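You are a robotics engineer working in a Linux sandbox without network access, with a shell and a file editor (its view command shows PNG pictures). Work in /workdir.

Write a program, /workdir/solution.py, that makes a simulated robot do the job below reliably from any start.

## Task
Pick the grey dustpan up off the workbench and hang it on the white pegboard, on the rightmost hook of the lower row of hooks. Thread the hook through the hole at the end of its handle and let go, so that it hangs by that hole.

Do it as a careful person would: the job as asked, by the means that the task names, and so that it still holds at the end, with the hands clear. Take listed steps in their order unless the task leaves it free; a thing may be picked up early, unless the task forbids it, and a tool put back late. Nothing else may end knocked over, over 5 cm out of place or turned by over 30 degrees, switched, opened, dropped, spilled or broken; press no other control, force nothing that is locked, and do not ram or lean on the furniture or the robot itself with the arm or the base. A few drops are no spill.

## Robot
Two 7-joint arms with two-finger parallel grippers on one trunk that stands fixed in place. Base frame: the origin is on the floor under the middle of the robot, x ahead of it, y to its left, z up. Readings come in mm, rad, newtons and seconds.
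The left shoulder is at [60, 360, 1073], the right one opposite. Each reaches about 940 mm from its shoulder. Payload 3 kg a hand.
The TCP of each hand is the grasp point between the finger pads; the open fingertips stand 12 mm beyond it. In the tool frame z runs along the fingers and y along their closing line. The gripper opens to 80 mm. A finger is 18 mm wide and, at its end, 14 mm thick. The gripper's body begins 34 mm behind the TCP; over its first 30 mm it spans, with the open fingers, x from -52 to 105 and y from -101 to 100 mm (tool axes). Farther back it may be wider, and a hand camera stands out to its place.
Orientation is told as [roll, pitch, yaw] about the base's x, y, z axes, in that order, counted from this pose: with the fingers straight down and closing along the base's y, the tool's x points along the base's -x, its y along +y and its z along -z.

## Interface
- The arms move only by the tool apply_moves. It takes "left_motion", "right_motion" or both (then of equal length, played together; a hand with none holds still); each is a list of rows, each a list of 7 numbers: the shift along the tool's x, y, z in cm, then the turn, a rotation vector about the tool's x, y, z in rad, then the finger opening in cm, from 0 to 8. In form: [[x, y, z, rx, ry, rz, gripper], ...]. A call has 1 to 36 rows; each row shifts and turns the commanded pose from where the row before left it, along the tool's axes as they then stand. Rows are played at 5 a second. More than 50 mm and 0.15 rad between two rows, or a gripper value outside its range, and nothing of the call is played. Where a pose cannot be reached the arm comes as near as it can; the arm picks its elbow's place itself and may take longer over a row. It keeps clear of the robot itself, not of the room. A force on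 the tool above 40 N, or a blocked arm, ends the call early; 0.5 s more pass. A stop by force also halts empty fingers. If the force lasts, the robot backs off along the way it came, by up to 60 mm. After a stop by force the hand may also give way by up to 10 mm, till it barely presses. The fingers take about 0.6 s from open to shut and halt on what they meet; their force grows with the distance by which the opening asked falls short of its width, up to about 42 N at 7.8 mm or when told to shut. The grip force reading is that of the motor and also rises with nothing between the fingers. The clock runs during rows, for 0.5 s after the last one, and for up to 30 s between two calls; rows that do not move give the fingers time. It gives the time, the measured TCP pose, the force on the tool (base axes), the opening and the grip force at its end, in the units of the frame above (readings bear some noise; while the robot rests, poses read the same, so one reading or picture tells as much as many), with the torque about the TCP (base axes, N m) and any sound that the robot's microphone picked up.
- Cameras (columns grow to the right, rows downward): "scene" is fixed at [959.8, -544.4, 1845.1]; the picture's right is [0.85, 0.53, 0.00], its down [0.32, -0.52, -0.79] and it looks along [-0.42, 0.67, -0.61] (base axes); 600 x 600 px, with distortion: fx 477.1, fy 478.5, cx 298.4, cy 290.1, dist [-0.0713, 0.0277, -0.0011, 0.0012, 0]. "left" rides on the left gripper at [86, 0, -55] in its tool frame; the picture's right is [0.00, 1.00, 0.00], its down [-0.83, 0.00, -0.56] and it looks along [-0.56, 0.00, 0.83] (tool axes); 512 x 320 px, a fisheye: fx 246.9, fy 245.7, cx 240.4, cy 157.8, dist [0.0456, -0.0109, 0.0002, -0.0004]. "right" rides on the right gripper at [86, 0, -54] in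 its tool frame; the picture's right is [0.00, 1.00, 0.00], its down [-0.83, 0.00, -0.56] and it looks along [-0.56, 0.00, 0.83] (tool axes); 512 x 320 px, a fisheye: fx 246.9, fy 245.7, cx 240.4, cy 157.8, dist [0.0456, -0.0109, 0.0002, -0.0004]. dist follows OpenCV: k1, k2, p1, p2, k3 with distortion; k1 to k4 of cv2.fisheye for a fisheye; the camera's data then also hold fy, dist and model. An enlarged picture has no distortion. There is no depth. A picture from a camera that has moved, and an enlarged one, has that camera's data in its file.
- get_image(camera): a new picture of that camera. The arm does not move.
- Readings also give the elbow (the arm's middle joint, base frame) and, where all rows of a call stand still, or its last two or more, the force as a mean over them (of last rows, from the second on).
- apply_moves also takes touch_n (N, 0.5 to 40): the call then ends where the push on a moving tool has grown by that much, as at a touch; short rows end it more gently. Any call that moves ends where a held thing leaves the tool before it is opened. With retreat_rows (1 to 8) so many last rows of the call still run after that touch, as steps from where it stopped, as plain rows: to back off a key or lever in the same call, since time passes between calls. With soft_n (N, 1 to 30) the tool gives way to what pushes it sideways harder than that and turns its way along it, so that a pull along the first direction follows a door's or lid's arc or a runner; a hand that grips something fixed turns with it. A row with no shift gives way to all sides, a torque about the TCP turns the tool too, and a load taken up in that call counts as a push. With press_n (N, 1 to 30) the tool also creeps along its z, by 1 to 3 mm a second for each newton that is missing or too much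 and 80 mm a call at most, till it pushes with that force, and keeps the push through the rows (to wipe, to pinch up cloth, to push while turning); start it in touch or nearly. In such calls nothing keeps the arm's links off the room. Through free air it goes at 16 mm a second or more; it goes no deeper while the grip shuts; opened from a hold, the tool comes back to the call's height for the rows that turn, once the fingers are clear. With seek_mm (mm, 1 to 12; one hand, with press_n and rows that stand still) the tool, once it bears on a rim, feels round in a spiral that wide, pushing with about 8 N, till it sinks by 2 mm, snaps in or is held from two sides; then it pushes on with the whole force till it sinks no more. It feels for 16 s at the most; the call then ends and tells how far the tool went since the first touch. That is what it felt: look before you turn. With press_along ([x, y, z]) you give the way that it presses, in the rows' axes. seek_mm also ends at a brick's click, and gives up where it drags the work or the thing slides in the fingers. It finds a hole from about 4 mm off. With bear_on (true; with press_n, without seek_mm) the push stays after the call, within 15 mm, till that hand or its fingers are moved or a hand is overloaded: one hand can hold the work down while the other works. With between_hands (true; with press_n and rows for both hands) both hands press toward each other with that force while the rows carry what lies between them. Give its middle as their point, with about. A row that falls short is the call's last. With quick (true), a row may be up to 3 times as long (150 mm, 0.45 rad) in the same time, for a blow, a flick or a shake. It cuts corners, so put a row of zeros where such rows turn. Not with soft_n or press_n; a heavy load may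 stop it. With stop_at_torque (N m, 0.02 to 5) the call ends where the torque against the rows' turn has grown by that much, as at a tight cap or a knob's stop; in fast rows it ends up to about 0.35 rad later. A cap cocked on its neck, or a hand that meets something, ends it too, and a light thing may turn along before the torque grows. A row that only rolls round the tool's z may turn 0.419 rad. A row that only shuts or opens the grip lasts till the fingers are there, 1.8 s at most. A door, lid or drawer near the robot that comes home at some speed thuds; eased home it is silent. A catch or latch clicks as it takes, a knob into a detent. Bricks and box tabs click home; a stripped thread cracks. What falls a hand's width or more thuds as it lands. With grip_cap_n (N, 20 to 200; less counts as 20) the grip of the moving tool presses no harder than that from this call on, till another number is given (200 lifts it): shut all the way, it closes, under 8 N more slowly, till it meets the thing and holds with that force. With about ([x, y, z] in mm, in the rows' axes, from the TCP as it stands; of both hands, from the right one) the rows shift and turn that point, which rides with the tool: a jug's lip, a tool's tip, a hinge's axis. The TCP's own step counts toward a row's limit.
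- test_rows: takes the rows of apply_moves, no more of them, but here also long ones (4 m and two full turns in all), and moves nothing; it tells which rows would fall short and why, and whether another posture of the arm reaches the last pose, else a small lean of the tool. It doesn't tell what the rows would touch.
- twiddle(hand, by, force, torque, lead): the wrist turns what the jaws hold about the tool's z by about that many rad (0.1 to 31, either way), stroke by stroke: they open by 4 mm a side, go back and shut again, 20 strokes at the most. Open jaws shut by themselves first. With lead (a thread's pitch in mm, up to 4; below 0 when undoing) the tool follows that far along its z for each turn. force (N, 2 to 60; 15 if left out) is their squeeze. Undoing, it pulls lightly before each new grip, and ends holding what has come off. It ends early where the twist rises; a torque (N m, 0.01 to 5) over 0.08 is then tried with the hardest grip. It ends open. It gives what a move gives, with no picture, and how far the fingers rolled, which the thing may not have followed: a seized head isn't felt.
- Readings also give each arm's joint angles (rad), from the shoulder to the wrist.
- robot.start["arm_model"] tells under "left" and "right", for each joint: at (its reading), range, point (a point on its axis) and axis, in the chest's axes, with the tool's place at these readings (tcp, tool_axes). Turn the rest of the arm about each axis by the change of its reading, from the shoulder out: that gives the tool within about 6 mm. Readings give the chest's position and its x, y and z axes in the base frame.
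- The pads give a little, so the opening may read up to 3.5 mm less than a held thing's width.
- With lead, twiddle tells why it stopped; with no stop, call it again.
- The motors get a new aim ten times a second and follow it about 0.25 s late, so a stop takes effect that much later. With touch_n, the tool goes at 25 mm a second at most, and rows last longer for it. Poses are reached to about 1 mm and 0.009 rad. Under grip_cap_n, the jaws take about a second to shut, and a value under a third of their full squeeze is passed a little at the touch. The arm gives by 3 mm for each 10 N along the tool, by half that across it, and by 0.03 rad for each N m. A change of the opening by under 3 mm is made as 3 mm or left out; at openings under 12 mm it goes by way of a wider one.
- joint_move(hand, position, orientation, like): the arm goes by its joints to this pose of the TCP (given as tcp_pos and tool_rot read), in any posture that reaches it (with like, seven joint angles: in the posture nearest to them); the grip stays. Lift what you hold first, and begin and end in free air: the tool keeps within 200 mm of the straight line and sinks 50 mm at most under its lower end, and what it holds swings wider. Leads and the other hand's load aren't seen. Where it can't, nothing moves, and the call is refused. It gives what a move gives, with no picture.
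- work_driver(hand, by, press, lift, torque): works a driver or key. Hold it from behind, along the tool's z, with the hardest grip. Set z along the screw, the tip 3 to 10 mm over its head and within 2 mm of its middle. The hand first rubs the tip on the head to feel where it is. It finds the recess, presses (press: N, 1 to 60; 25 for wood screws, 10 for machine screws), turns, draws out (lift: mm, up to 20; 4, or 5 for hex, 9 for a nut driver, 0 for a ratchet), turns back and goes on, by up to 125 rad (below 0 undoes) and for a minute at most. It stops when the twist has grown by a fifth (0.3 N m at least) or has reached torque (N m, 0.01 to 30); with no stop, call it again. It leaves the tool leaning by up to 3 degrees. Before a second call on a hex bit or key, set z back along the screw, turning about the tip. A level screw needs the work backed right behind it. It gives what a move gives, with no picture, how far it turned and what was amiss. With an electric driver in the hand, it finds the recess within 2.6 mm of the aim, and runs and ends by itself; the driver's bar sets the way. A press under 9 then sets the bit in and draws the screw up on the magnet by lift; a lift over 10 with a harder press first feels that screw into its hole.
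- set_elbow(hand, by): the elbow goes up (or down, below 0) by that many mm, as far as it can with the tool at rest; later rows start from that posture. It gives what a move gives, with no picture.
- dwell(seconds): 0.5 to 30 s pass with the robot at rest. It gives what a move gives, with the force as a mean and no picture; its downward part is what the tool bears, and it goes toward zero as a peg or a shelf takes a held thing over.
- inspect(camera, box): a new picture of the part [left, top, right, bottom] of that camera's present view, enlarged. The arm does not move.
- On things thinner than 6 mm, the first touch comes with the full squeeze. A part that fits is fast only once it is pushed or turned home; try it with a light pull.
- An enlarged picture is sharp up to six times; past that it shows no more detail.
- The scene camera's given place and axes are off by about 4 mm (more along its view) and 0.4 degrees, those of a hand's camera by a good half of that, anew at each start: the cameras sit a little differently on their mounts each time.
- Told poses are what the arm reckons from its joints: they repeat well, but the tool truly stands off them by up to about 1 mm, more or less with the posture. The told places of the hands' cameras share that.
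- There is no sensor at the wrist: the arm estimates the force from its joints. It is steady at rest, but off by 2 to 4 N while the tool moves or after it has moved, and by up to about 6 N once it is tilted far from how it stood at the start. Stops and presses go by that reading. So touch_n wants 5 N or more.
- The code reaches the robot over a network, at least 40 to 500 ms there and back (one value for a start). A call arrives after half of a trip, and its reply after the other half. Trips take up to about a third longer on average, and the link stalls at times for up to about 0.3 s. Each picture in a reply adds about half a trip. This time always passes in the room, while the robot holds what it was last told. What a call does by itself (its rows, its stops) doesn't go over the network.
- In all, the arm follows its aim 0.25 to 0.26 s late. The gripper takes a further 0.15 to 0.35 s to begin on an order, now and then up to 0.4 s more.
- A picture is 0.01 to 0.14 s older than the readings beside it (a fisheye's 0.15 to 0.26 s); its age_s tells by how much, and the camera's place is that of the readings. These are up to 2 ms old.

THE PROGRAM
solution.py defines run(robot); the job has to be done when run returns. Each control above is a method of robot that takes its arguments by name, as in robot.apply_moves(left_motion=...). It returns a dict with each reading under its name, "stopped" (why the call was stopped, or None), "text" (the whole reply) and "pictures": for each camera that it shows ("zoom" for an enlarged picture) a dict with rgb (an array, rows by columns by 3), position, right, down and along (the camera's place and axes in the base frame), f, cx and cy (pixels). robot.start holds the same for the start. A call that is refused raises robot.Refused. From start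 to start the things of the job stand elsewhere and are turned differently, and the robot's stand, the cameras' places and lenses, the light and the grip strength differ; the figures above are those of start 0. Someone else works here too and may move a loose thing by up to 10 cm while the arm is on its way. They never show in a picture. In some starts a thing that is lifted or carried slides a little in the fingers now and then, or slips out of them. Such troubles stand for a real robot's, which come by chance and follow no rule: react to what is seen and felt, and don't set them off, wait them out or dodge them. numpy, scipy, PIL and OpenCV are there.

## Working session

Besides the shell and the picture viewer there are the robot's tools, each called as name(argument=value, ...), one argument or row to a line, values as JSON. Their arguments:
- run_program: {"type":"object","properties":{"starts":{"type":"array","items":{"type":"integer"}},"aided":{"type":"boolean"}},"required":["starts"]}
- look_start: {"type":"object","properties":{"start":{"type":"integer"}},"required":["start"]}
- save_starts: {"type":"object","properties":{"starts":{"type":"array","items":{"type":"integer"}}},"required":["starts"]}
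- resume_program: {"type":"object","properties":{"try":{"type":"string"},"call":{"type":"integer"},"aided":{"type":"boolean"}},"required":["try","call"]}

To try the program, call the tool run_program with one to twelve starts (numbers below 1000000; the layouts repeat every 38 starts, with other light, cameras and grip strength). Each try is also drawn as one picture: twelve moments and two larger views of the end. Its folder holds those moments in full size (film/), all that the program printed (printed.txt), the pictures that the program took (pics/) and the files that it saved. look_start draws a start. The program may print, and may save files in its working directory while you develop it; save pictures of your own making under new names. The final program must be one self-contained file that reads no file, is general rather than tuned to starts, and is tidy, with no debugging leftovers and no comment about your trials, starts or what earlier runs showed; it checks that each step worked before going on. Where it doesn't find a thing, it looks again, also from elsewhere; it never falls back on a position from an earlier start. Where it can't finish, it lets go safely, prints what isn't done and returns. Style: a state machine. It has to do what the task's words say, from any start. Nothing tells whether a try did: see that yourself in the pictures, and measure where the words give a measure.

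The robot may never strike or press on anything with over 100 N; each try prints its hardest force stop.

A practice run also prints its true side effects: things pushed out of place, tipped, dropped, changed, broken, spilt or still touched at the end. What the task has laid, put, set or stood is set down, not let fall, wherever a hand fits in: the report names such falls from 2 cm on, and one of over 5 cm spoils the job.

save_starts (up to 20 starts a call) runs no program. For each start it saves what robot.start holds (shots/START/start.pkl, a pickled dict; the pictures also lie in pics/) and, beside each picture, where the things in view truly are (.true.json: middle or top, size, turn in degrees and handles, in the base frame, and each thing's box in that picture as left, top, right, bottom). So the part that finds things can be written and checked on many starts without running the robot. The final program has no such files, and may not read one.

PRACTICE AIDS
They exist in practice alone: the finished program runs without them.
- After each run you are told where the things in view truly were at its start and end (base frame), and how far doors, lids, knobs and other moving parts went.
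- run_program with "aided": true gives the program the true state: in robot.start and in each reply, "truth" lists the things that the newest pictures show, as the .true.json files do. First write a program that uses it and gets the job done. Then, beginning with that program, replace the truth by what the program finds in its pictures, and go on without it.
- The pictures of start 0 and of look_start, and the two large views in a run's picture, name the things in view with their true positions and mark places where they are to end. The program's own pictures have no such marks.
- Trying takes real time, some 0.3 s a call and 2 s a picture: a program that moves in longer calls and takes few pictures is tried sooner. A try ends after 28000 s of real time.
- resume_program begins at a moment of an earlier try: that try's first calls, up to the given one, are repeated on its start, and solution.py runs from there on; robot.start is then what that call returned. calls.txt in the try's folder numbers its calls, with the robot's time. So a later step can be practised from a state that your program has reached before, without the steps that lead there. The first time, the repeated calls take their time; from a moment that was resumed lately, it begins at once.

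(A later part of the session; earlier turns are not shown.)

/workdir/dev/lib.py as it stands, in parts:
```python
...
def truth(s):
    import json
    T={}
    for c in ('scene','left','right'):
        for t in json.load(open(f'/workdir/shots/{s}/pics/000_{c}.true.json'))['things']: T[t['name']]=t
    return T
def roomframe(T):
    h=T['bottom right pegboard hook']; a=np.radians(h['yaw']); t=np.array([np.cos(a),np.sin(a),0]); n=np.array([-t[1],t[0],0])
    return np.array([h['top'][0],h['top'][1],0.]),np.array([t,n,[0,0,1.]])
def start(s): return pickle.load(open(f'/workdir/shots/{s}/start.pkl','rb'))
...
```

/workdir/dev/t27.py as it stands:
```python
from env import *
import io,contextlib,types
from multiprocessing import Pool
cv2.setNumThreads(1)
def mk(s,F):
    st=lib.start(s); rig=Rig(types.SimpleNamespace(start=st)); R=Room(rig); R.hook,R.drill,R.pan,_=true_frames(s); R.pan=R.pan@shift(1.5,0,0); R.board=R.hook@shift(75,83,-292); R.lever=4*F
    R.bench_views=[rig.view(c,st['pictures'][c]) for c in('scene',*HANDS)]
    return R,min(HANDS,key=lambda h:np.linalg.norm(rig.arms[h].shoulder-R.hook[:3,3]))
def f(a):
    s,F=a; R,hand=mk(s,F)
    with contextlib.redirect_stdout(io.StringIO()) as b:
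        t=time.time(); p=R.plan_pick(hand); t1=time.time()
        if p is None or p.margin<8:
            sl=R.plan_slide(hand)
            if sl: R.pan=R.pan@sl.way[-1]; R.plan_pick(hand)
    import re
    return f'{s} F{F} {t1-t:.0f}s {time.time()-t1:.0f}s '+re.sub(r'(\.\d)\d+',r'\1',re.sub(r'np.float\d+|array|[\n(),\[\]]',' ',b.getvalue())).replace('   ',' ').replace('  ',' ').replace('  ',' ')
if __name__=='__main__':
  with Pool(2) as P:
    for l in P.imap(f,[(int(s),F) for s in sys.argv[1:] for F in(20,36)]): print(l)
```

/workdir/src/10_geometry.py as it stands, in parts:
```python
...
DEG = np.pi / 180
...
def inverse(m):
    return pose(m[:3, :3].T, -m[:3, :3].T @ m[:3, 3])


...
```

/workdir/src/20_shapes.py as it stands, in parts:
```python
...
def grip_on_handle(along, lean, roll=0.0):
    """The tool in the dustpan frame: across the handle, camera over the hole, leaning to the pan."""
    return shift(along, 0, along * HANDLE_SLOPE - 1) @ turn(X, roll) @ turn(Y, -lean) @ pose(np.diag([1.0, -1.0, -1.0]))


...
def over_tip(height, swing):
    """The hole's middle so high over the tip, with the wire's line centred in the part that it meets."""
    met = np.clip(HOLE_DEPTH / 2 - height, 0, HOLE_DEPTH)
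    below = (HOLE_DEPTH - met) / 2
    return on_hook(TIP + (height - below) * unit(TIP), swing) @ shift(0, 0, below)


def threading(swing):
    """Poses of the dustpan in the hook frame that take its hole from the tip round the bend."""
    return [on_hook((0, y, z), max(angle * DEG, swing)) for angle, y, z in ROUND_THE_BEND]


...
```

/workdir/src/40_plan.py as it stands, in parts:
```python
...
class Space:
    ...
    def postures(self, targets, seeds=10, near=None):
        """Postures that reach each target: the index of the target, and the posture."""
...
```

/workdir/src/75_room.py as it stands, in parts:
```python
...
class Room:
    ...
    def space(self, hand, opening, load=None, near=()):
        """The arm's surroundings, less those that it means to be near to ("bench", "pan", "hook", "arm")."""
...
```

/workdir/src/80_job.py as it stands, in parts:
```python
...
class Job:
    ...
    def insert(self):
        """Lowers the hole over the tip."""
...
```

View /workdir/runs/039_start160/film.png

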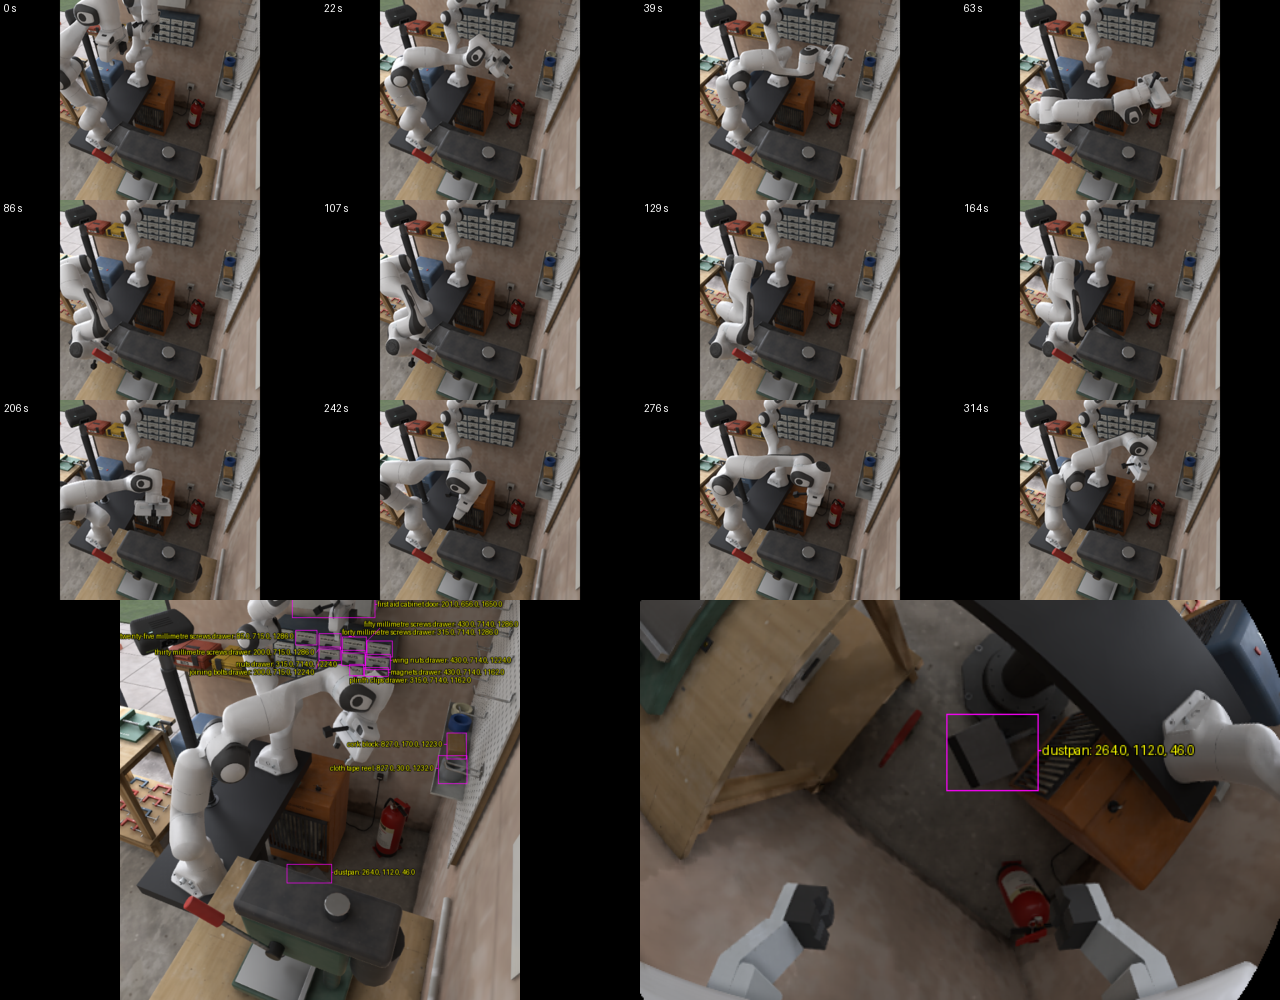

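View /workdir/runs/039_start131/film.png

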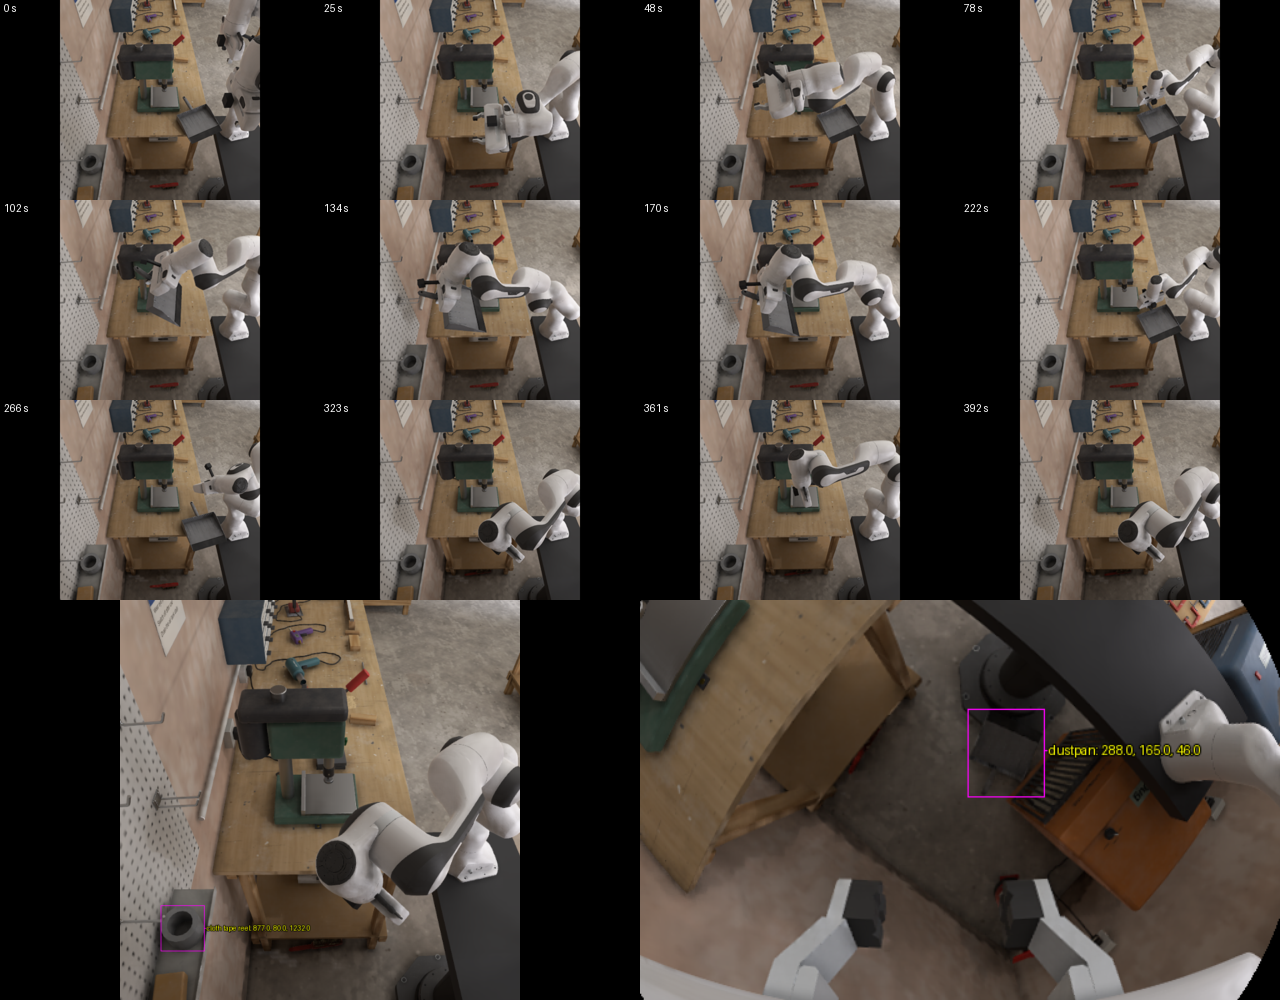

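```bash
cd /workdir; grep -v -E "^(\[|propped|lying|bearing|prongs|drill)" runs/039_start131/log.txt | cut -c1-260 | sed -n '8,10p;77,140p'; sed -n '/^def fit_held_pan/,$p' src/60_find.py; sed -n '/^def hook_outline/,/^def peg/p;/^def fit_hook/,/^def on_bench/p' src/60_find.py; ls runs/039_start131/pics/*zoom.png | xargs -n1 basename | tr '\n' ' '
```

```text
hook [0.73 0.59 0.7 ] [ 0.81 0.48 1.64 0.01 -0.28 0.41 -0.39 -0. -0. -0. -0.04 -0.05 -0.03 0.04 -0.01 0.06 0. 0.06 -0.03]
hook at [ 841.36 -129.52 1401.54] [ 0. 0. -89.9]
== plan 54.5
 grip [-75.76 0.34 -8.26] lean -1.82 hole [ -1.13 -15.89 30.13] F [-1.3 1.9 -3.1] lag [-0.4 0. 0. ]
== align 144.3
swing 5.71
held 0.62
 grip [-75.88 0.69 -8.32] lean -1.82 hole [ -0.84 -16.39 30.29] F [-1.5 1.8 -2.8] lag [ 0.5 -2.52 -8.43]
sight [0.53] [-0.2 -0.2 0. ] [-0.08 -0.31 0.49]
 hook moved [-0.3 0.43 -0.55]
held 0.64
 grip [-75.83 0.86 -8.27] lean -1.88 hole [ -0.57 -16.89 30.94] F [-1.5 1.9 -2.8] lag [ 0.2 -4.74 -0.9 ]
sight [0.54] [-0.1 0.2 -0. ] [ 0.09 -0.27 0.11]
 hook moved [-0.01 0.06 -0.12]
== insert 151.5
held 0.51
 grip [-75.95 0.46 -8.1 ] lean -11.19 hole [ 0.57 -17.8 23. ] F [-0.3 2.2 -2.5] lag [-0.21 -3.7 -0.06]
held 0.52
 grip [-75.87 0.53 -8. ] lean -11.11 hole [ 0.64 -17.7 22.9 ] F [ 0. 2.3 -2.4] lag [-0.21 -3.69 0.04]
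insert: the hook's tip did not enter the hole
== back_out 159.4
held 0.51
 grip [-75.96 0.32 -7.92] lean -11.24 hole [ 0.17 -29.52 36.27] F [-0.7 1. -3.2] lag [ 0.57 -4.97 -3.54]
== put_back 167.0
held 0.52
 grip [-75.96 0.31 -7.83] lean -11.24 hole [ 0.16 -29.46 36.21] F [-0.6 1. -3.1] lag [ 0.57 -4.97 -3.54]
transport [ 40. 88. 135. 129. 134. 150. 151. 128. 110. 95. 78. 56. 57. 66. 79. 91. 103. 112. 110. 96. 78. 60. 37. 14.] [0. 0. 0. 0. 0. 0. 0. 0. 0. 0. 0. 0. 0. 0. 0. 0. 0. 0. 0. 0. 0. 0. 0. 0.]
stopped: None 14.65 0.02
== put_back 178.3
held 0.49
 grip [-76.41 0.4 -8.12] lean -11.94 hole [ -6.33 -328.05 249.26] F [-0.59 3.5 -2.6 ] lag [ 0.14 -0.03 -0.03]
transport [153. 145. 137. 129. 122. 116. 108. 100. 93. 85. 78. 70. 74. 78. 82. 87. 89. 91. 92. 82. 67. 49. 32. 13.] [0. 0. 0. 0. 0. 0. 0. 0. 0. 0. 0. 0. 0. 0. 0. 0. 0. 0. 0. 0. 0. 0. 0. 0.]
 astray 21.56 [ 0.72 -0.37 0.08 1.52 -0.58 1.45 -2.34] [ 0.95 -0.36 -0.06 1.51 -0.68 1.5 -2.29]
held 0.54
 grip [-76.3 0.14 -7.79] lean -11.47 hole [ -22.62 -364.78 192.51] F [-0.69 3.2 -3. ] lag [ 0.38 -0.08 0.1 ]
 astray 44.22 [ 0.69 -0.6 0.2 1.97 -0.64 1.44 -1.98] [ 0.97 -0.57 0.04 1.94 -0.76 1.53 -1.9 ]
held 0.55
 grip [-76.15 0.05 -7.56] lean -11.27 hole [ -10.48 -432.46 83.95] F [-0.19 3.2 -3.3 ] lag [ 0. -0.24 0.17]
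 astray 36.72 [ 0.81 -0.73 0.09 2.3 -0.75 1.62 -1.54] [ 0.99 -0.72 -0.03 2.29 -0.82 1.69 -1.47]
held 0.54
 grip [-76.14 0.14 -7.93] lean -11.53 hole [ 98.56 -454.87 -33.68] F [-0.3 2.3 -2.7] lag [ 0.03 -0.13 0. ]
 astray 41.36 [ 0.86 -0.95 -0.04 2.68 -0.77 1.77 -1.15] [ 1.02 -0.96 -0.14 2.66 -0.81 1.87 -1.08]
held 0.51
 grip [-76.23 0.23 -8.35] lean -11.70 hole [ 214.87 -518.19 -155.91] F [ 0.1 1. -3.7] lag [ 0.04 0.03 -0.07]
== seek_pan 227.7
== plan 228.8
pick 0.66 10.96 -62.0 4.0 4.0 46.50 [ 0.92 -1.05 -0.2 2.77 -0.98 1.8 -1.17] [ 0.5 0.12 -0.17 1.39 -0.34 0.79 -2.88]
== reach 228.8
moved 1.68 0.01 
== grasp 239.1
moved 0.64 0.00 
squeeze 22.1 23.2 [ 0.1 -0.3 -1.9]
== lift 250.0
dropped: time_s: 254.8 left_tcp_pos: [330.5 398.9 1450.0] left_tool_rot: [0.00 -0.00 0.0] left_ft_force: [0.7 0.5 -1.9] left_ft_torque: [-0.14 0.09 -0.15] left_gripper_width: 80.0 left_gripper_force: 0.0 left_joint angles: [0.94 -0.71 -0.42 1.55 -0.35 2.22 0.3
lift: the dustpan slipped out of the fingers
== recover 254.8
== seek_pan 264.5
== plan 265.6
pick -9.76 5.27 -75.0 4.0 4.0 41.98 [ 1.27 -0.96 -0.35 2.68 -0.84 1.99 -0.81] [ 0.85 0.12 -0.53 1.39 -0.23 0.86 -2.94]
slide 29268 25.0 'right' 25.0 [[ 0.98 0. 0.17 -60. ] [ 0.07 -0.91 -0.42 0. ] [ 0.16 0.42 -0.89 -6.58]] [-35.44 93.51 0. ] [0. 0. 9.47] 
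== reach 265.6
moved 2.56 0.00 
== grasp 281.4
moved 0.62 0.00 
squeeze 29.2 23.1 [-0.6 0.2 -0.6]
== slide 292.4
== seek_pan 303.9
def fit_held_pan(held, tool, views):
    """The dustpan's frame in the tool's, given where it was last. None if it isn't between the fingers."""
    def fit(start):
        values, shares = fit_outline(PAN_FROM_CLOSE, views, lambda v: [tool @ nudge(v) @ start] * len(views),
                                     (8, 2, 8, 0.04, 0.15, 0.03), (2, 1.5, 1, 0.7, 0.5, 0.4))
        found = nudge(values) @ start
        return found, min(share_met(HANDLE_END, views[-1], tool @ found, 0.4), 1.3 * shares.mean())

    fits = [fit(held)]
    if fits[0][1] < 0.65:
        leaning = np.array([inverse(grip_on_handle(0, lean)) for lean in np.arange(-30, 48, 0.75) * DEG])
        for alongs in np.arange(32, 92).reshape(4, -1):
            slid = [shift(along, aside, along * HANDLE_SLOPE) for along in alongs for aside in (-0.8, 0, 0.8)]
            fits.append(fit(inverse(tool) @ likeliest(HANDLE_END, views, tool @ leaning[:, None] @ slid, 0.5)))
    found, share = max(fits, key=lambda pair: pair[1])
    print("held", share)  # DEV
    return found if share > 0.45 else None


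def past_handle(view, pan):
    """The view less what the handle covers: what is left lies beside it or shows through its hole."""
    def filled(points):
        corners = cv2.convexHull(np.round(view.project(apply(pan, points))).astype(np.int32))
        return cv2.fillConvexPoly(np.zeros(view.rgb.shape[:2], np.uint8), corners, 1)

    sides = seen_from(HANDLE_END, apply(inverse(pan), view.place))[0].reshape(-1, 3)
    through = filled(ring(HOLE, HOLE_DEPTH / 2, 20)) & filled(ring(HOLE, -HOLE_DEPTH / 2, 20))
    return view.masked(ndimage.binary_erosion(through | ~filled(sides) & 1, iterations=5))


def sight_hook(hook, view, pan, reach):
    """The hook's frame as it shows past the held dustpan, within reach of where it was, or None."""
    view = past_handle(view, pan)
    start = best_shift(HOOK_OUTLINE, view, hook, reach, 0.3, (-2.5, 0, 2.5)) @ view.pose[:3, :3]

    def frames(values):
        return [pose(pos=view.pose[:3, :3] @ (start + values)) @ hook]

    values, shares = fit_outline(HOOK_OUTLINE, [view], frames, (1, 1, 1), (0.5, 0.4, 0.3, 0.3))
    print("sight", shares, start, values)  # DEV
    return frames(values)[0] if shares[0] > 0.2 else None
def hook_outline():
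    parts = [edge([(-29, 82.3, -8.8), (-29, 82.3, 18.3), (6.7, 82.3, 18.3), (6.7, 82.3, -8.8), (-29, 82.3, -8.8)], 3.5)]
    for bend in (0 * X, -PRONG_GAP * X):
        parts += [tube([bend + 0.15 * TIP, bend + 0.95 * TIP], WIRE, 1.5),
                  tube([bend + 0.05 * ROOT, bend + 0.9 * ROOT], WIRE, 3),
                  edge([bend + TIP - 1.2 * X, bend + TIP + 1.2 * X], 1.2, -TIP),
                  edge(bend + apply(on_hook(TIP, 0, 0), ring(WIRE, 0, 6)), 0.8, TIP)]
    return np.vstack(parts)


PAN_FROM_AFAR = np.vstack([handle_outline(5), tray_outline(7)])
PAN_FROM_CLOSE = np.vstack([handle_outline(2), hole_outline(), tray_outline(5)])
HANDLE_END = PAN_FROM_CLOSE[PAN_FROM_CLOSE[:, 0] > -45]
HANDLE_EYE = PAN_FROM_CLOSE[PAN_FROM_CLOSE[:, 0] > -7]
HOOK_OUTLINE = hook_outline()


# ------------------------------------------------------------------ finding the pegboard and its hooks

PEG_PITCH = 25.4


def peg_holes(view):
def fit_hook(hook, views):
    """The hook's frame and the error of the camera's mount, from close views, or None."""
    def frames(values):
        moved = hook @ shift(*values[:3]) @ turn(Z, values[3])
        return [pose(pos=own) @ view.pose @ inverse(nudge(values[4:10])) @ inverse(view.pose) @ moved
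                for view, own in zip(views, values[10:].reshape(-1, 3))]

    def misses(values, places):
        return np.concatenate([values / spread] + [(frame[:3, 3] - place) @ view.pose[:3, :3] * (3, 3, 0.3)
                                                   for frame, place, view in zip(frames(values), places, views)])

    spread = np.array([20, 20, 20, 0.02] + [2] * 3 + [0.004] * 3 + [0.5] * 3 * len(views))
    values, fits = np.zeros(len(spread)), []
    for search in ((28, 1.0, (-16, -8, 0, 8, 16)), (7, 0.5, (-3, 0, 3)), (4, 0.4, (0,))):
        places = [frame[:3, 3] + best_shift(HOOK_OUTLINE, view, frame, *search)
                  for view, frame in zip(views, frames(values))]
        start = optimize.least_squares(misses, values, x_scale=spread, loss="soft_l1", args=(places,)).x
        fits.append(fit_outline(HOOK_OUTLINE, views, frames, spread, (1, 0.8, 0.6, 0.5, 0.4, 0.4), start))
        values, shares = max(fits, key=lambda fit: fit[1].sum())
    print("hook", shares, values)  # DEV
    if shares.min() < 0.45 or np.abs(values / spread).max() > 4:
        return None
    return hook @ shift(*values[:3]) @ turn(Z, values[3]), nudge(values[4:10])


# ------------------------------------------------------------------ finding what stands on the bench

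def on_bench(x, y, yaw, height=0.0):
004_zoom.png 005_zoom.png 006_zoom.png 017_zoom.png 018_zoom.png 019_zoom.png 024_zoom.png 025_zoom.png 026_zoom.png 039_zoom.png 047_zoom.png 057_zoom.png 072_zoom.png 078_zoom.png 086_zoom.png 092_zoom.png 096_zoom.png 101_zoom.png 105_zoom.png 110_zoom.png 114_zoom.png 119_zoom.png 125_zoom.png 129_zoom.png 134_zoom.png 138_zoom.png 142_zoom.png 148_zoom.png 152_zoom.png 157_zoom.png 161_zoom.png 165_zoom.png 169_zoom.png 173_zoom.png 178_zoom.png 182_zoom.png 188_zoom.png 193_zoom.png 199_zoom.png 212_zoom.png 218_zoom.png 237_zoom.png 242_zoom.png 
```

```bash
cd /workdir; cat src/55_edges.py; grep -h "hook moved" runs/0{29,35,39}_*/log.txt | wc -l; for d in runs/0{29,35,39}_*; do echo -n "${d#runs/} "; grep -E "^(sight| hook moved)" $d/log.txt | sed -E 's/sight (\[[^]]*\]).*/\1/; s/ hook moved//' | tr '\n' ' '; echo; done
```

```text
# ------------------------------------------------------------------ fitting outlines to pictures

def edge(corners, step, facing=(0, 0, 0), radii=0.0):
    """Short pieces along a line: both ends' place and radii, and the side it can be seen from."""
    corners = np.asarray(corners, float)
    knots = np.c_[corners, np.broadcast_to(radii, corners.shape)]
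    pieces = []
    for a, b in zip(knots, knots[1:]):
        ends = np.linspace(a, b, 1 + max(1, round(np.linalg.norm(b - a) / step)))
        pieces.append(np.c_[ends[:-1], ends[1:], np.tile(facing, (len(ends) - 1, 1))])
    return np.vstack(pieces)


def tube(corners, radii, step):
    """Both sides of a round bar."""
    return np.vstack([edge(corners, step, radii=side * np.asarray(radii)) for side in (1, -1)])


def seen_from(outline, place):
    """Both ends of each piece as a camera at place sees them, and whether the piece faces it."""
    ends = outline[:, :12].reshape(-1, 2, 6)
    centres, radii = ends[..., :3], ends[..., 3:]
    sight = centres[:, 0] - place
    stretched = radii * unit(np.cross(centres[:, 1] - centres[:, 0], sight))[:, None]
    return centres + np.abs(radii) * unit(stretched), (outline[:, 12:] * sight).sum(1) <= 0


def drawn(outline, view, frame):
    """The pieces' middles and normals in the picture, and which of them are in view."""
    ends, facing = seen_from(outline, apply(inverse(frame), view.place))
    pixels = view.project(apply(frame, ends))
    middles, along = pixels.mean(1), pixels[:, 1] - pixels[:, 0]
    shown = (facing & view.inside(middles, 4) & (sample(view.free, middles)[:, 0] > 0.5)
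             & ~view.hides(apply(frame, ends[:, 0])))
    return middles, unit(along)[:, ::-1] * (1, -1), shown


def slopes(rgb, blur):
    """The doubled direction of the edge at each pixel, scaled by its strength, and that strength."""
    smooth = cv2.GaussianBlur(np.log(rgb + 8), (0, 0), blur)
    dx, dy = (cv2.Sobel(smooth, -1, *order, scale=blur / 8) for order in ((1, 0), (0, 1)))
    return np.dstack([(dx * dx - dy * dy).mean(2), (2 * dx * dy).mean(2), (dx * dx + dy * dy).mean(2)])


FAINT_EDGE = 0.012


def edge_field(field, tolerance):
    """Like the directions of slopes, but all clear edges count alike, and so do near misses."""
    return cv2.GaussianBlur(field[..., :2] / (field[..., 2:] + FAINT_EDGE ** 2), (0, 0), tolerance)


def doubled(normals):
    """Unit vectors at twice the angle, which are the same for both senses of a direction."""
    return np.stack([normals[..., 0] ** 2 - normals[..., 1] ** 2, 2 * normals[..., 0] * normals[..., 1]], -1)


def nearest_edges(view, middles, normals, reach):
    """For each piece, the offset of the likeliest edge that runs like it, and how clear that is (0 to 1)."""
    offsets = np.arange(-np.ceil(2 * reach + 1), np.ceil(2 * reach + 1) + 0.1, 0.5)
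    field = sample(view.slopes, middles[:, None] + offsets[:, None] * normals[:, None])
    along = (field[..., :2] * doubled(normals)[:, None]).sum(-1)
    strength = np.sqrt(np.maximum(along, 0))
    clear = np.maximum(along / (field[..., 2] + FAINT_EDGE ** 2), 0) ** 2
    before, here, after = strength[:, :-2], strength[:, 1:-1], strength[:, 2:]
    worth = ((here >= before) & (here > after)) * clear[:, 1:-1] * np.exp(-0.5 * (offsets[1:-1] / reach) ** 2)
    best = np.arange(len(middles)), (worth * here ** 0.3).argmax(1)
    fine = 0.25 * (after - before)[best] / np.maximum((2 * here - before - after)[best], 1e-9)
    return offsets[1:-1][best[1]] + np.clip(fine, -0.25, 0.25), worth[best]


def fit_outline(outline, views, frames, spread, reaches, start=None):
    """Finds the parameters for which frames(parameters), one for each view, lay the outline on the
    pictures' edges. spread is how far each may lie from zero, reaches how far to look for edges, in mm,
    round by round. Gives the parameters and, for each view, the share of the outline that is met."""
    spread = np.asarray(spread, float)
    values = np.zeros(len(spread)) if start is None else np.array(start, float)
    for reach in reaches:
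        now = frames(values)
        nudged = [frames(values + 0.01 * change) for change in np.diag(spread)]
        rows, wanted, weights, shares = [], [], [], []
        for i, view in enumerate(views):
            middles, normals, shown = drawn(outline, view, now[i])
            if shown.sum() < 5:
                shares.append(0.0)
                continue
            part, middles, normals = outline[shown], middles[shown], normals[shown]
            per_mm = view.focal[0] / np.median(np.linalg.norm(apply(now[i], part[:, :3]) - view.place, axis=1))
            pixels = max(reach * per_mm, 1.2)
            offsets, worth = nearest_edges(view, middles, normals, pixels)
            ends = seen_from(part, apply(inverse(now[i]), view.place))[0]
            moved = np.array([view.project(apply(other[i], ends)).mean(1) for other in nudged]) - middles
            rows.append((moved * normals).sum(-1).T * 100 / pixels)
            wanted.append(offsets / pixels)
            weights.append(worth)
            shares.append(worth.mean())
        if not rows:
            break
        rows, wanted, weights = np.vstack(rows), np.concatenate(wanted), np.concatenate(weights)
        step = np.zeros(len(spread))
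        for scale in (2, 1, 0.5):
            heavy = rows.T * weights / (1 + ((wanted - rows @ step) / scale) ** 2)
            step = np.linalg.solve(heavy @ rows + np.eye(len(spread)), heavy @ wanted - values / spread)
        values = values + step * spread
    return values, np.array(shares)


def share_met(outline, view, frame, reach):
    """The share of the outline that lies within reach of the picture's edges."""
    return fit_outline(outline, [view], lambda _: [frame], [1], [reach])[1][0]


def best_shift(outline, view, frame, reach, pitch, depths=(0,)):
    """The shift of frame, up to reach across the line of sight and by one of depths along it, that
    lays the outline best on the picture's edges."""
    middle = apply(frame, outline[:, :3].mean(0))
    per_mm = view.focal[0] / np.linalg.norm(middle - view.place)
    field = edge_field(view.slopes, 0.7 * pitch * per_mm)
    steps = np.arange(-reach, reach + pitch / 2, pitch)
    across = lattice(steps, steps, [0]) @ view.pose[:3, :3].T
    best = (-np.inf, np.zeros(3))
    for depth in depths:
        deeper = depth * unit(middle - view.place)
        middles, normals, shown = drawn(outline, view, pose(pos=deeper) @ frame)
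        slides = view.project(middle + deeper + across) - view.project(middle + deeper)
        scores = (sample(field, slides[:, None] + middles[shown]) * doubled(normals[shown])).sum((1, 2))
        best = max(best, (scores.max(), deeper + across[scores.argmax()]), key=lambda found: found[0])
    return best[1]


def likeliest(outline, views, frames, tolerance):
    """The one of frames that lays the outline best on the pictures' edges, give or take so many mm."""
    frames = np.reshape(frames, (-1, 4, 4))
    middle = pose(orthonormal(frames[:, :3, :3].mean(0)), frames[:, :3, 3].mean(0))
    scores = np.zeros(len(frames))
    for view in views:
        ends, facing = seen_from(outline, apply(inverse(middle), view.place))
        ends = ends[facing & ~view.hides(apply(middle, ends[:, 0]))]
        field = edge_field(view.slopes, tolerance * view.focal[0] / np.linalg.norm(middle[:3, 3] - view.place))
        for batch in np.array_split(np.arange(len(frames)), len(frames) // 500 + 1):
            pixels = view.project(ends @ frames[batch, None, :3, :3].swapaxes(2, 3) + frames[batch, None, None, :3, 3])
            middles, along = pixels.mean(2), unit(pixels[:, :, 1] - pixels[:, :, 0])
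            scores[batch] -= ((sample(field, middles) * doubled(along)).sum(-1) * view.inside(middles, 4)).sum(1)
    return frames[scores.argmax()]


def nudge(values):
    """A small motion: a shift and, if given, a rotation vector."""
    return pose(Rotation.from_rotvec(values[3:6]).as_matrix() if len(values) > 3 else None, values[:3])
75
029_start101 [0.47]  [-0.16 0.39 0.32] [0.16] [0.34]  [ 0.12 -0.03 -0.01] 
029_start103 [0.37]  [0.23 0.26 0.17] [0.38]  [-0.25 0.1 -0.03] 
029_start104 [0.48]  [0.63 0.5 0.34] [0.45]  [ 0.06 -0.2 0.11] 
029_start105 [0.38]  [0.01 0.08 0.15] [0.35]  [-0.11 0.02 0.09] 
029_start106 [0.32]  [0.23 1.5 0.84] [0.35]  [-0.24 0.1 -0.02] 
029_start107 [0.3]  [-0.41 0.6 -0.13] [0.32]  [ 0.16 0.03 -0.28] 
029_start108 [0.39]  [ 0.36 -1.3 1.66] [0.42]  [ 0.02 0.05 -0.06] 
029_start109 [0.36]  [ 0.79 -1.52 2.29] [0.31]  [-0.68 1.62 -1.83] [0.34]  [-0.02 0.13 -0.06] 
029_start111 [0.33]  [ 0.65 -0.97 1.99] [0.39]  [0.12 0.12 0.02] 
029_start113 [0.5]  [-0.11 0.66 0.23] [0.49]  [-0. -0.13 0.06] 
029_start97 [0.43]  [ 0.02 0.52 -0.09] [0.42]  [-0.13 -0.42 -0.17] 
029_start99 [0.37]  [ 0.01 -0.6 1.31] [0.39]  [0.13 0.05 0.4 ] 
035_start100 [0.4]  [-0.22 -0.05 0. ] [0.45]  [ 0.27 -0.04 -0.16] 
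035_start112 
035_start150 [0.42]  [-0.47 0.25 0.7 ] [0.44]  [ 0.07 -0.52 0.32] 
035_start46 [0.51]  [0.04 0.01 1.55] [0.57]  [-0.03 0.44 -1.06] [0.54]  [-0.12 0.34 0.09] 
035_start55 
035_start62 [0.4]  [0.14 0.97 0.66] [0.39]  [ 0.25 -0.34 0.21] 
035_start64 [0.42]  [-0.28 0.24 0.75] [0.46]  [0.36 0.01 0.15] 
035_start66 [0.44]  [ 0.6 1.53 -1.09] [0.48]  [ 0.08 -0.04 0.59] 
035_start70 [0.42]  [ 0.22 -0.47 2.09] [0.42]  [-0.41 0.3 -0.5 ] 
035_start74 [0.49]  [-0.12 0.11 0.02] [0.49]  [ 0.05 0.09 -0.16] 
035_start84 [0.41]  [-0.03 0.02 1.71] [0.44]  [-0.08 0.1 -0.3 ] 
035_start93 [0.54]  [-0.16 -0.96 1.61] [0.57]  [ 0.3 -0.16 0.09] 
039_start112 [0.43]  [0.49 0.55 0.45] [0.45]  [ 0.08 -0.21 0.32] 
039_start122 [0.51]  [-0.23 0.08 0.15] [0.57]  [ 0.17 -0.29 0.46] 
039_start131 [0.46]  [-0.31 1.49 -2.09] [0.43]  [-0.32 0.3 -0.78] [0.52]  [ 1.03 -1.29 2.96] [0.54]  [ 0.06 -0.64 0.92] [0.54]  [ 0.15 -0.14 0.34] [0.53]  [-0.3 0.43 -0.55] [0.54]  [-0.01 0.06 -0.12] 
039_start142 [0.5]  [-0.19 0.11 0.32] [0.47]  [0.04 0.16 0.03] 
039_start160 
039_start169 [0.43]  [-0.28 1.31 -1.84] [0.52]  [ 0.08 -0.25 0.75] 
039_start180 [0.49]  [0.07 0.58 0.27] [0.49]  [ 0.37 -1.78 0.99] [0.49]  [-0.19 1.73 -0.97] 
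039_start188 [0.46]  [-0.44 0.76 0.09] [0.52]  [ 0.18 -0.03 -0.04] 
039_start226 [0.49]  [0.12 0.48 0.59] [0.54]  [ 0.1 -0.1 0.11] 
039_start264 [0.44]  [ 0.58 -0.92 1.52] [0.46]  [-0.22 0.85 -1.51] [0.47]  [ 0.19 -0.12 0.48] 
039_start302 [0.48]  [ 0.17 -0.63 1.11] [0.47]  [ 0.23 -0.46 0.37] 
039_start66 [0.43]  [ 0.56 1.58 -1.3 ] [0.49]  [ 0.09 -0.04 0.83] 
```

```bash
cd /workdir; sed -n 82,122p runs/039_start131/calls.txt | tr '\n' ';'; cp solution.py /tmp/sol_dev.py; cat > solution.py <<'E'
def run(robot):
    print(robot.start["text"])
E
python3 - <<'E'
import cv2,numpy as np
d='runs/039_start131/pics/'
I=[cv2.resize(cv2.imread(d+f'{n:03d}_zoom.png'),(400,400)) for n in(101,105,110,114,119,125,129,134,138,148)]
cv2.imwrite('dev/a.jpg',np.vstack([np.hstack(I[:5]),np.hstack(I[5:])]))
E
```

```text
82 102.8 s dwell;83 102.9 s get_image;84 103.0 s inspect;85 105.0 s apply_moves;86 106.1 s dwell;87 106.2 s get_image;88 106.3 s inspect;89 109.4 s apply_moves;90 110.5 s dwell;91 110.6 s get_image;92 110.7 s inspect;93 111.7 s apply_moves;94 112.8 s dwell;95 112.9 s get_image;96 113.0 s inspect;97 115.3 s apply_moves;98 116.4 s dwell;99 116.4 s get_image;100 116.5 s inspect;101 119.2 s apply_moves;102 126.1 s apply_moves;103 127.2 s dwell;104 127.3 s get_image;105 127.4 s inspect;106 130.5 s apply_moves;107 131.5 s dwell;108 131.6 s get_image;109 131.7 s inspect;110 132.6 s apply_moves;111 133.7 s dwell;112 133.8 s get_image;113 133.9 s inspect;114 134.9 s apply_moves;115 136.0 s dwell;116 136.1 s get_image;117 136.2 s inspect;118 138.5 s apply_moves;119 139.6 s dwell;120 139.7 s get_image;121 139.8 s inspect;122 141.0 s apply_moves;
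```

View /workdir/dev/a.jpg

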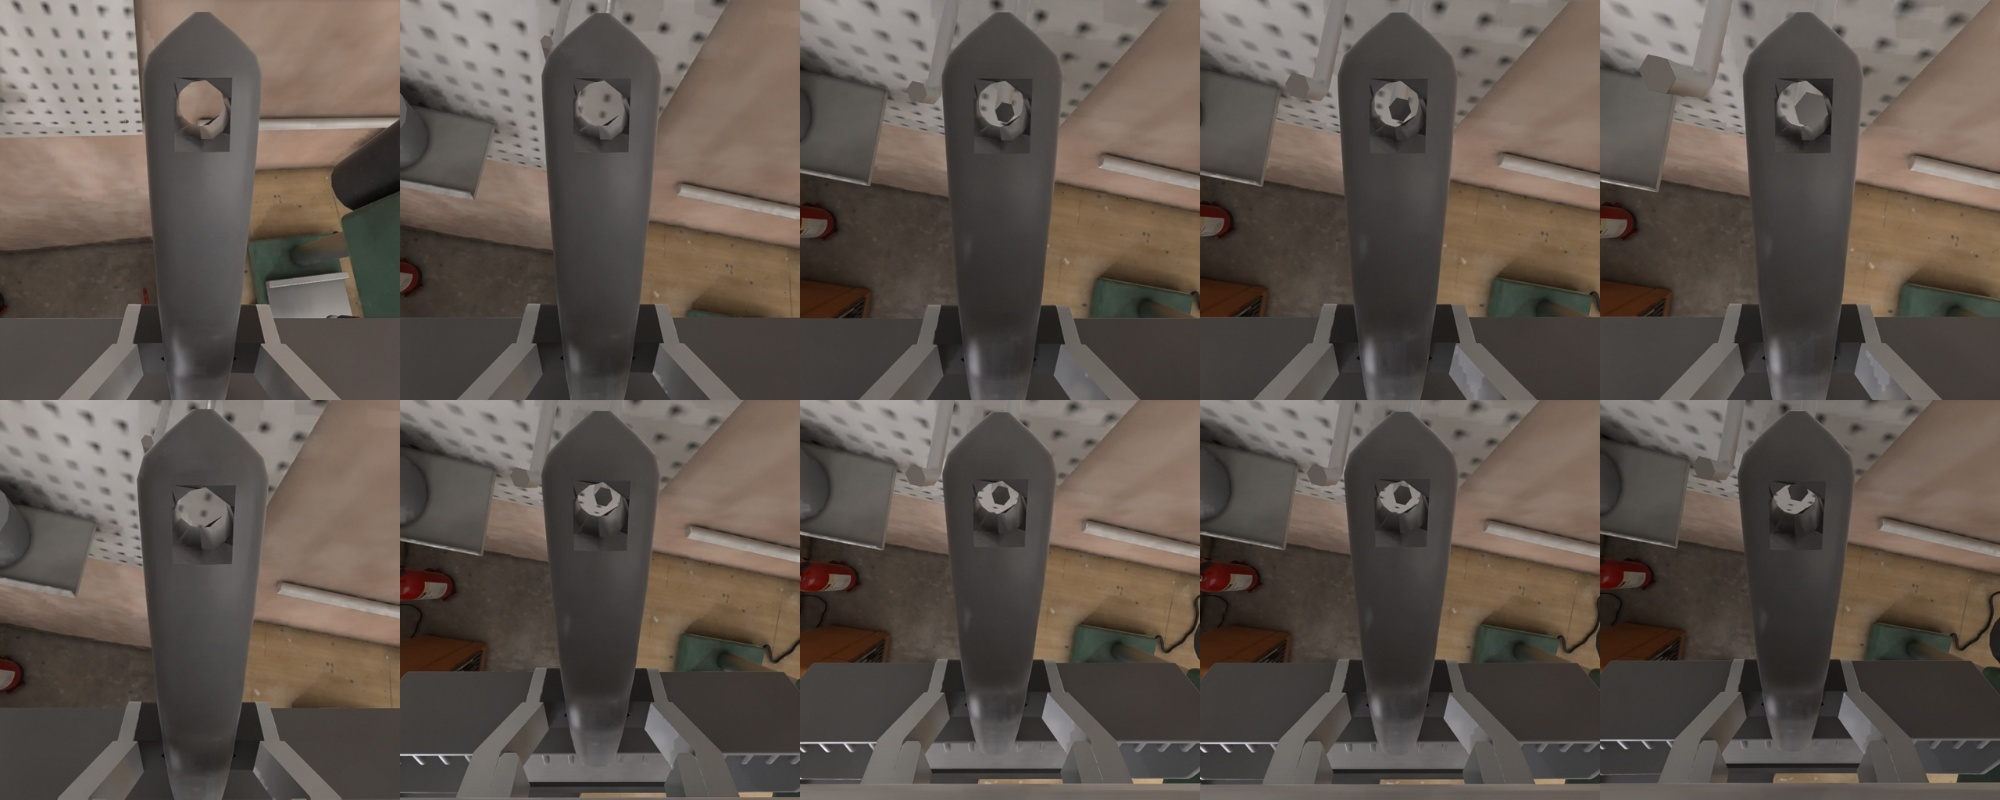

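resume_program(
  try="039_start131",
  call=114,
)

```text
start 131: the program ran to its end; ended at 135 s after 0 calls; force stops 0; side effects: dustpan is still touched; picture: runs/040_start131/film.png
truly, at the start (base frame, mm): dustpan middle [339.0, -386.0, 912.0], turned 113.0 degrees; bottom right pegboard hook top [869.0, -118.0, 1403.0], turned -90.0 degrees; borer switch middle [500.0, -528.0, 1200.0], turned to -12.0 degrees (shut -12.0, open 12.0)
truly, at the end (base frame, mm): dustpan middle [706.0, -160.0, 1338.0], turned -166.0 degrees; bottom right pegboard hook top [869.0, -118.0, 1403.0], turned -90.0 degrees; cloth tape reel middle [877.0, 80.0, 1232.0], turned -90.0 degrees; cork block middle [877.0, 220.0, 1223.0], turned -83.0 degrees; fifty millimetre screws drawer middle [480.0, 765.0, 1286.0], slid to 0.0 (shut 0.0, open 125.0); nuts drawer middle [365.0, 765.0, 1224.0], slid to 0.0 (shut 0.0, open 125.0)
truly, parts that move: borer switch turns from -12 (shut) to 12 (open) degrees: -12 at the start, -12 to -12 on the way, -12 at the end; fifty millimetre screws drawer slides from 0 (shut) to 125 (open) mm: 0 at the start, 0 to 0 on the way, 0 at the end; nuts drawer slides from 0 (shut) to 125 (open) mm: 0 at the start, 0 to 0 on the way, 0 at the end; borer feed lever turns from 0 (shut) to 80 (open) degrees: -0 at the start, -0 to -0 on the way, -0 at the end; borer spindle slides from 0 (shut) to 55 (open) mm: -0 at the start, -0 to -0 on the way, -0 at the end
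time_s: 134.9
left_tcp_pos: [330.4, 398.8, 1449.8]
left_tool_rot: [0.002, -0.004, 0.0]
left_ft_force: [1.1, 0.6, -0.8]
left_ft_torque: [-0.07, -0.03, -0.28]
left_gripper_width: 80.0
left_gripper_force: 0.1
left_joint angles: [0.948, -0.716, -0.431, 1.55, -0.358, 2.225, 0.387]
left_elbow: [-0.2, 503.1, 1361.0]
right_tcp_pos: [766.1, -143.8, 1390.8]
right_tool_rot: [0.121, 0.532, -2.899]
right_ft_force: [2.4, -0.1, -3.5]
right_ft_torque: [0.08, -0.12, 0.05]
right_gripper_width: 22.1
right_gripper_force: 23.3
right_joint angles: [0.513, 0.665, -0.51, 0.466, 0.215, 1.522, -3.115]
right_elbow: [299.0, -271.9, 1276.9]
right hand out of reach, approached as far as the arm can: row 1 (row 1: the arm is stretched; short by 3.0 mm and 0.017 rad)
right joints allow a turn about the tool's z of: [5.236, -0.524]
chest position: [-0.1, -0.1, 1072.9]
chest axes: [[1.0, 0.0, -0.0001], [0.0, 1.0, 0.0], [0.0001, 0.0, 1.0]]
```

```bash
cd /workdir; cp /tmp/sol_dev.py solution.py; cat > dev/t48.py <<'E'
from t27 import *
def f(s):
    R,hand=mk(s,25); arm=R.rig.arms[hand]; out=[]
    for lean in (-2,4,12,20):
      for sw in (3,10):
        grip=grip_on_handle(-75,lean*DEG); sp=R.space(hand,22,inverse(grip),("hook","arm"))
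        best=99
        for pan in (over_tip(15,sw*DEG),over_tip(0,sw*DEG),threading(sw*DEG)[2],threading(sw*DEG)[-1]):
            q=sp.postures([R.hook@pan@grip],60)[1]; best=min(best,(90*np.maximum(q[:,3]-.467,0)**2).max(initial=-1))
        out.append(round(best))
    return f'{s} {hand} {np.linalg.norm(R.hook[:3,3]-arm.shoulder):.0f} {out}'
if __name__=='__main__':
  with Pool(2) as P:
    for l in P.imap(f,range(38)):
        if '[99' not in l: print(l)
E
cd dev; OMP_NUM_THREADS=1 python3 t48.py; cd ..; for d in runs/0{29,30,35,39}_*; do echo -n "${d#runs/} "; grep -h "^hook at" $d/log.txt | cut -c8-40 | tr '\n' ' '; s=${d##*start}; python3 - <<E
import sys; sys.path.insert(0,'dev'); import lib,numpy as np
T=lib.truth($s%38); o,B=lib.roomframe(T); print((o+np.array([11,-26.7,1401])@B).round(1))
E
done 2>&1 | awk '{gsub(/[\[\]]/," "); print $1, $2-$(NF-2), $3-$(NF-1), $4-$NF}' | tr '\n' ';'
```

```text
0 left 739 [71, 99, 91, 99, 99, 99, 99, 99]
3 left 722 [76, 99, 93, 99, 99, 99, 99, 99]
4 left 722 [75, 99, 93, 99, 99, 99, 99, 99]
6 left 781 [41, 69, 61, 88, 86, 99, 99, 99]
7 left 800 [20, 47, 38, 65, 63, 88, 86, 99]
8 right 823 [26, 55, 50, 78, 81, 99, 99, 99]
9 left 801 [20, 46, 38, 65, 62, 87, 86, 99]
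11 left 761 [49, 76, 67, 93, 91, 99, 99, 99]
12 right 850 [0, 26, 22, 49, 53, 79, 82, 99]
13 left 781 [41, 69, 61, 87, 86, 99, 99, 99]
14 left 739 [71, 99, 91, 99, 99, 99, 99, 99]
16 left 740 [71, 99, 91, 99, 99, 99, 99, 99]
17 right 879 [-1, 5, 1, 28, 31, 56, 60, 83]
19 left 722 [76, 99, 93, 99, 99, 99, 99, 99]
20 left 801 [20, 47, 38, 64, 62, 87, 86, 99]
21 left 740 [71, 99, 91, 99, 99, 99, 99, 99]
22 left 711 [71, 99, 88, 99, 99, 99, 99, 99]
23 left 722 [76, 99, 93, 99, 99, 99, 99, 99]
24 left 739 [72, 99, 91, 99, 99, 99, 99, 99]
25 left 801 [20, 47, 38, 65, 62, 88, 86, 99]
28 right 850 [0, 26, 22, 49, 53, 79, 82, 99]
29 left 760 [49, 76, 67, 94, 88, 99, 99, 99]
30 left 761 [49, 76, 67, 93, 90, 99, 99, 99]
31 left 781 [41, 69, 61, 88, 86, 99, 99, 99]
32 left 739 [71, 99, 91, 99, 99, 99, 99, 99]
33 left 781 [41, 69, 61, 88, 85, 99, 99, 99]
34 left 801 [20, 47, 38, 65, 63, 88, 86, 99]
35 left 761 [49, 76, 66, 93, 91, 99, 99, 99]
36 right 850 [0, 26, 22, 49, 53, 79, 82, 99]
37 right 822 [26, 55, 50, 79, 82, 99, 99, 99]
029_start101 -1.26 -0.35 1.92;029_start103 -0.38 -0.85 -0.52;029_start104 -1.56 0.68 1.3;029_start105 -0.64 -1.12 -0.04;029_start106 -1.19 -0.67 3.9;029_start107 -0.84 -2.23 0.69;029_start108 -0.58 -2.1 -0.28;029_start109 -1.48 -0.35 0.48;029_start111 -0.9 -1.14 -0.11;029_start113 -1.35 -0.51 1.18;029_start97 0.23 -1.61 0.42;029_start99 -0.69 -0.51 1.08;030_start114 -1.31 -0.86 0.38;030_start117 -0.37 -1.4 0.16;030_start118 -0.5 -2.28 1.03;030_start146 -0.54 -1.55 1.37;030_start77 -0.88 -1.42 0.6;030_start78 0.02 -1.68 0.62;030_start81 -0.77 -0.43 1.56;030_start88 -1.16 1.79 1.1;035_start100 -0.12 -0.37 -0.11;035_start112 -1.02 0.58 0.92;035_start150 -1.17 0.08 0.52;035_start46 -1.27 -0.62 0.42;035_start55 -1.28 -0.87 0.76;035_start62 -0.44 -2.32 1;035_start64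 -0.65 -1.9 0.76;035_start66 -1.82 -0.25 3;035_start70 -0.99 -1.8 1.2;035_start74 -1.14 1.03 0.86;035_start84 -1.51 -0.68 0.09;035_start93 -0.78 -1.15 -0.36;039_start112 -0.98 0.9 0.91;039_start122 -1.1 -0.59 -0.15;039_start131 -0.94 -0.52 0.54;039_start142 -0.16 0 1.29;039_start160 -1.31 -0.18 0.73;039_start169 -0.93 0.24 2.09;039_start180 -0.79 -0.18 -0.02;039_start188 -1.23 1.58 -0.12;039_start226 -1.5 0.89 1.97;039_start264 -1.47 0.42 1.04;039_start302 -1.08 0.6 0.13;039_start66 -1.96 -0.18 2.57;
```

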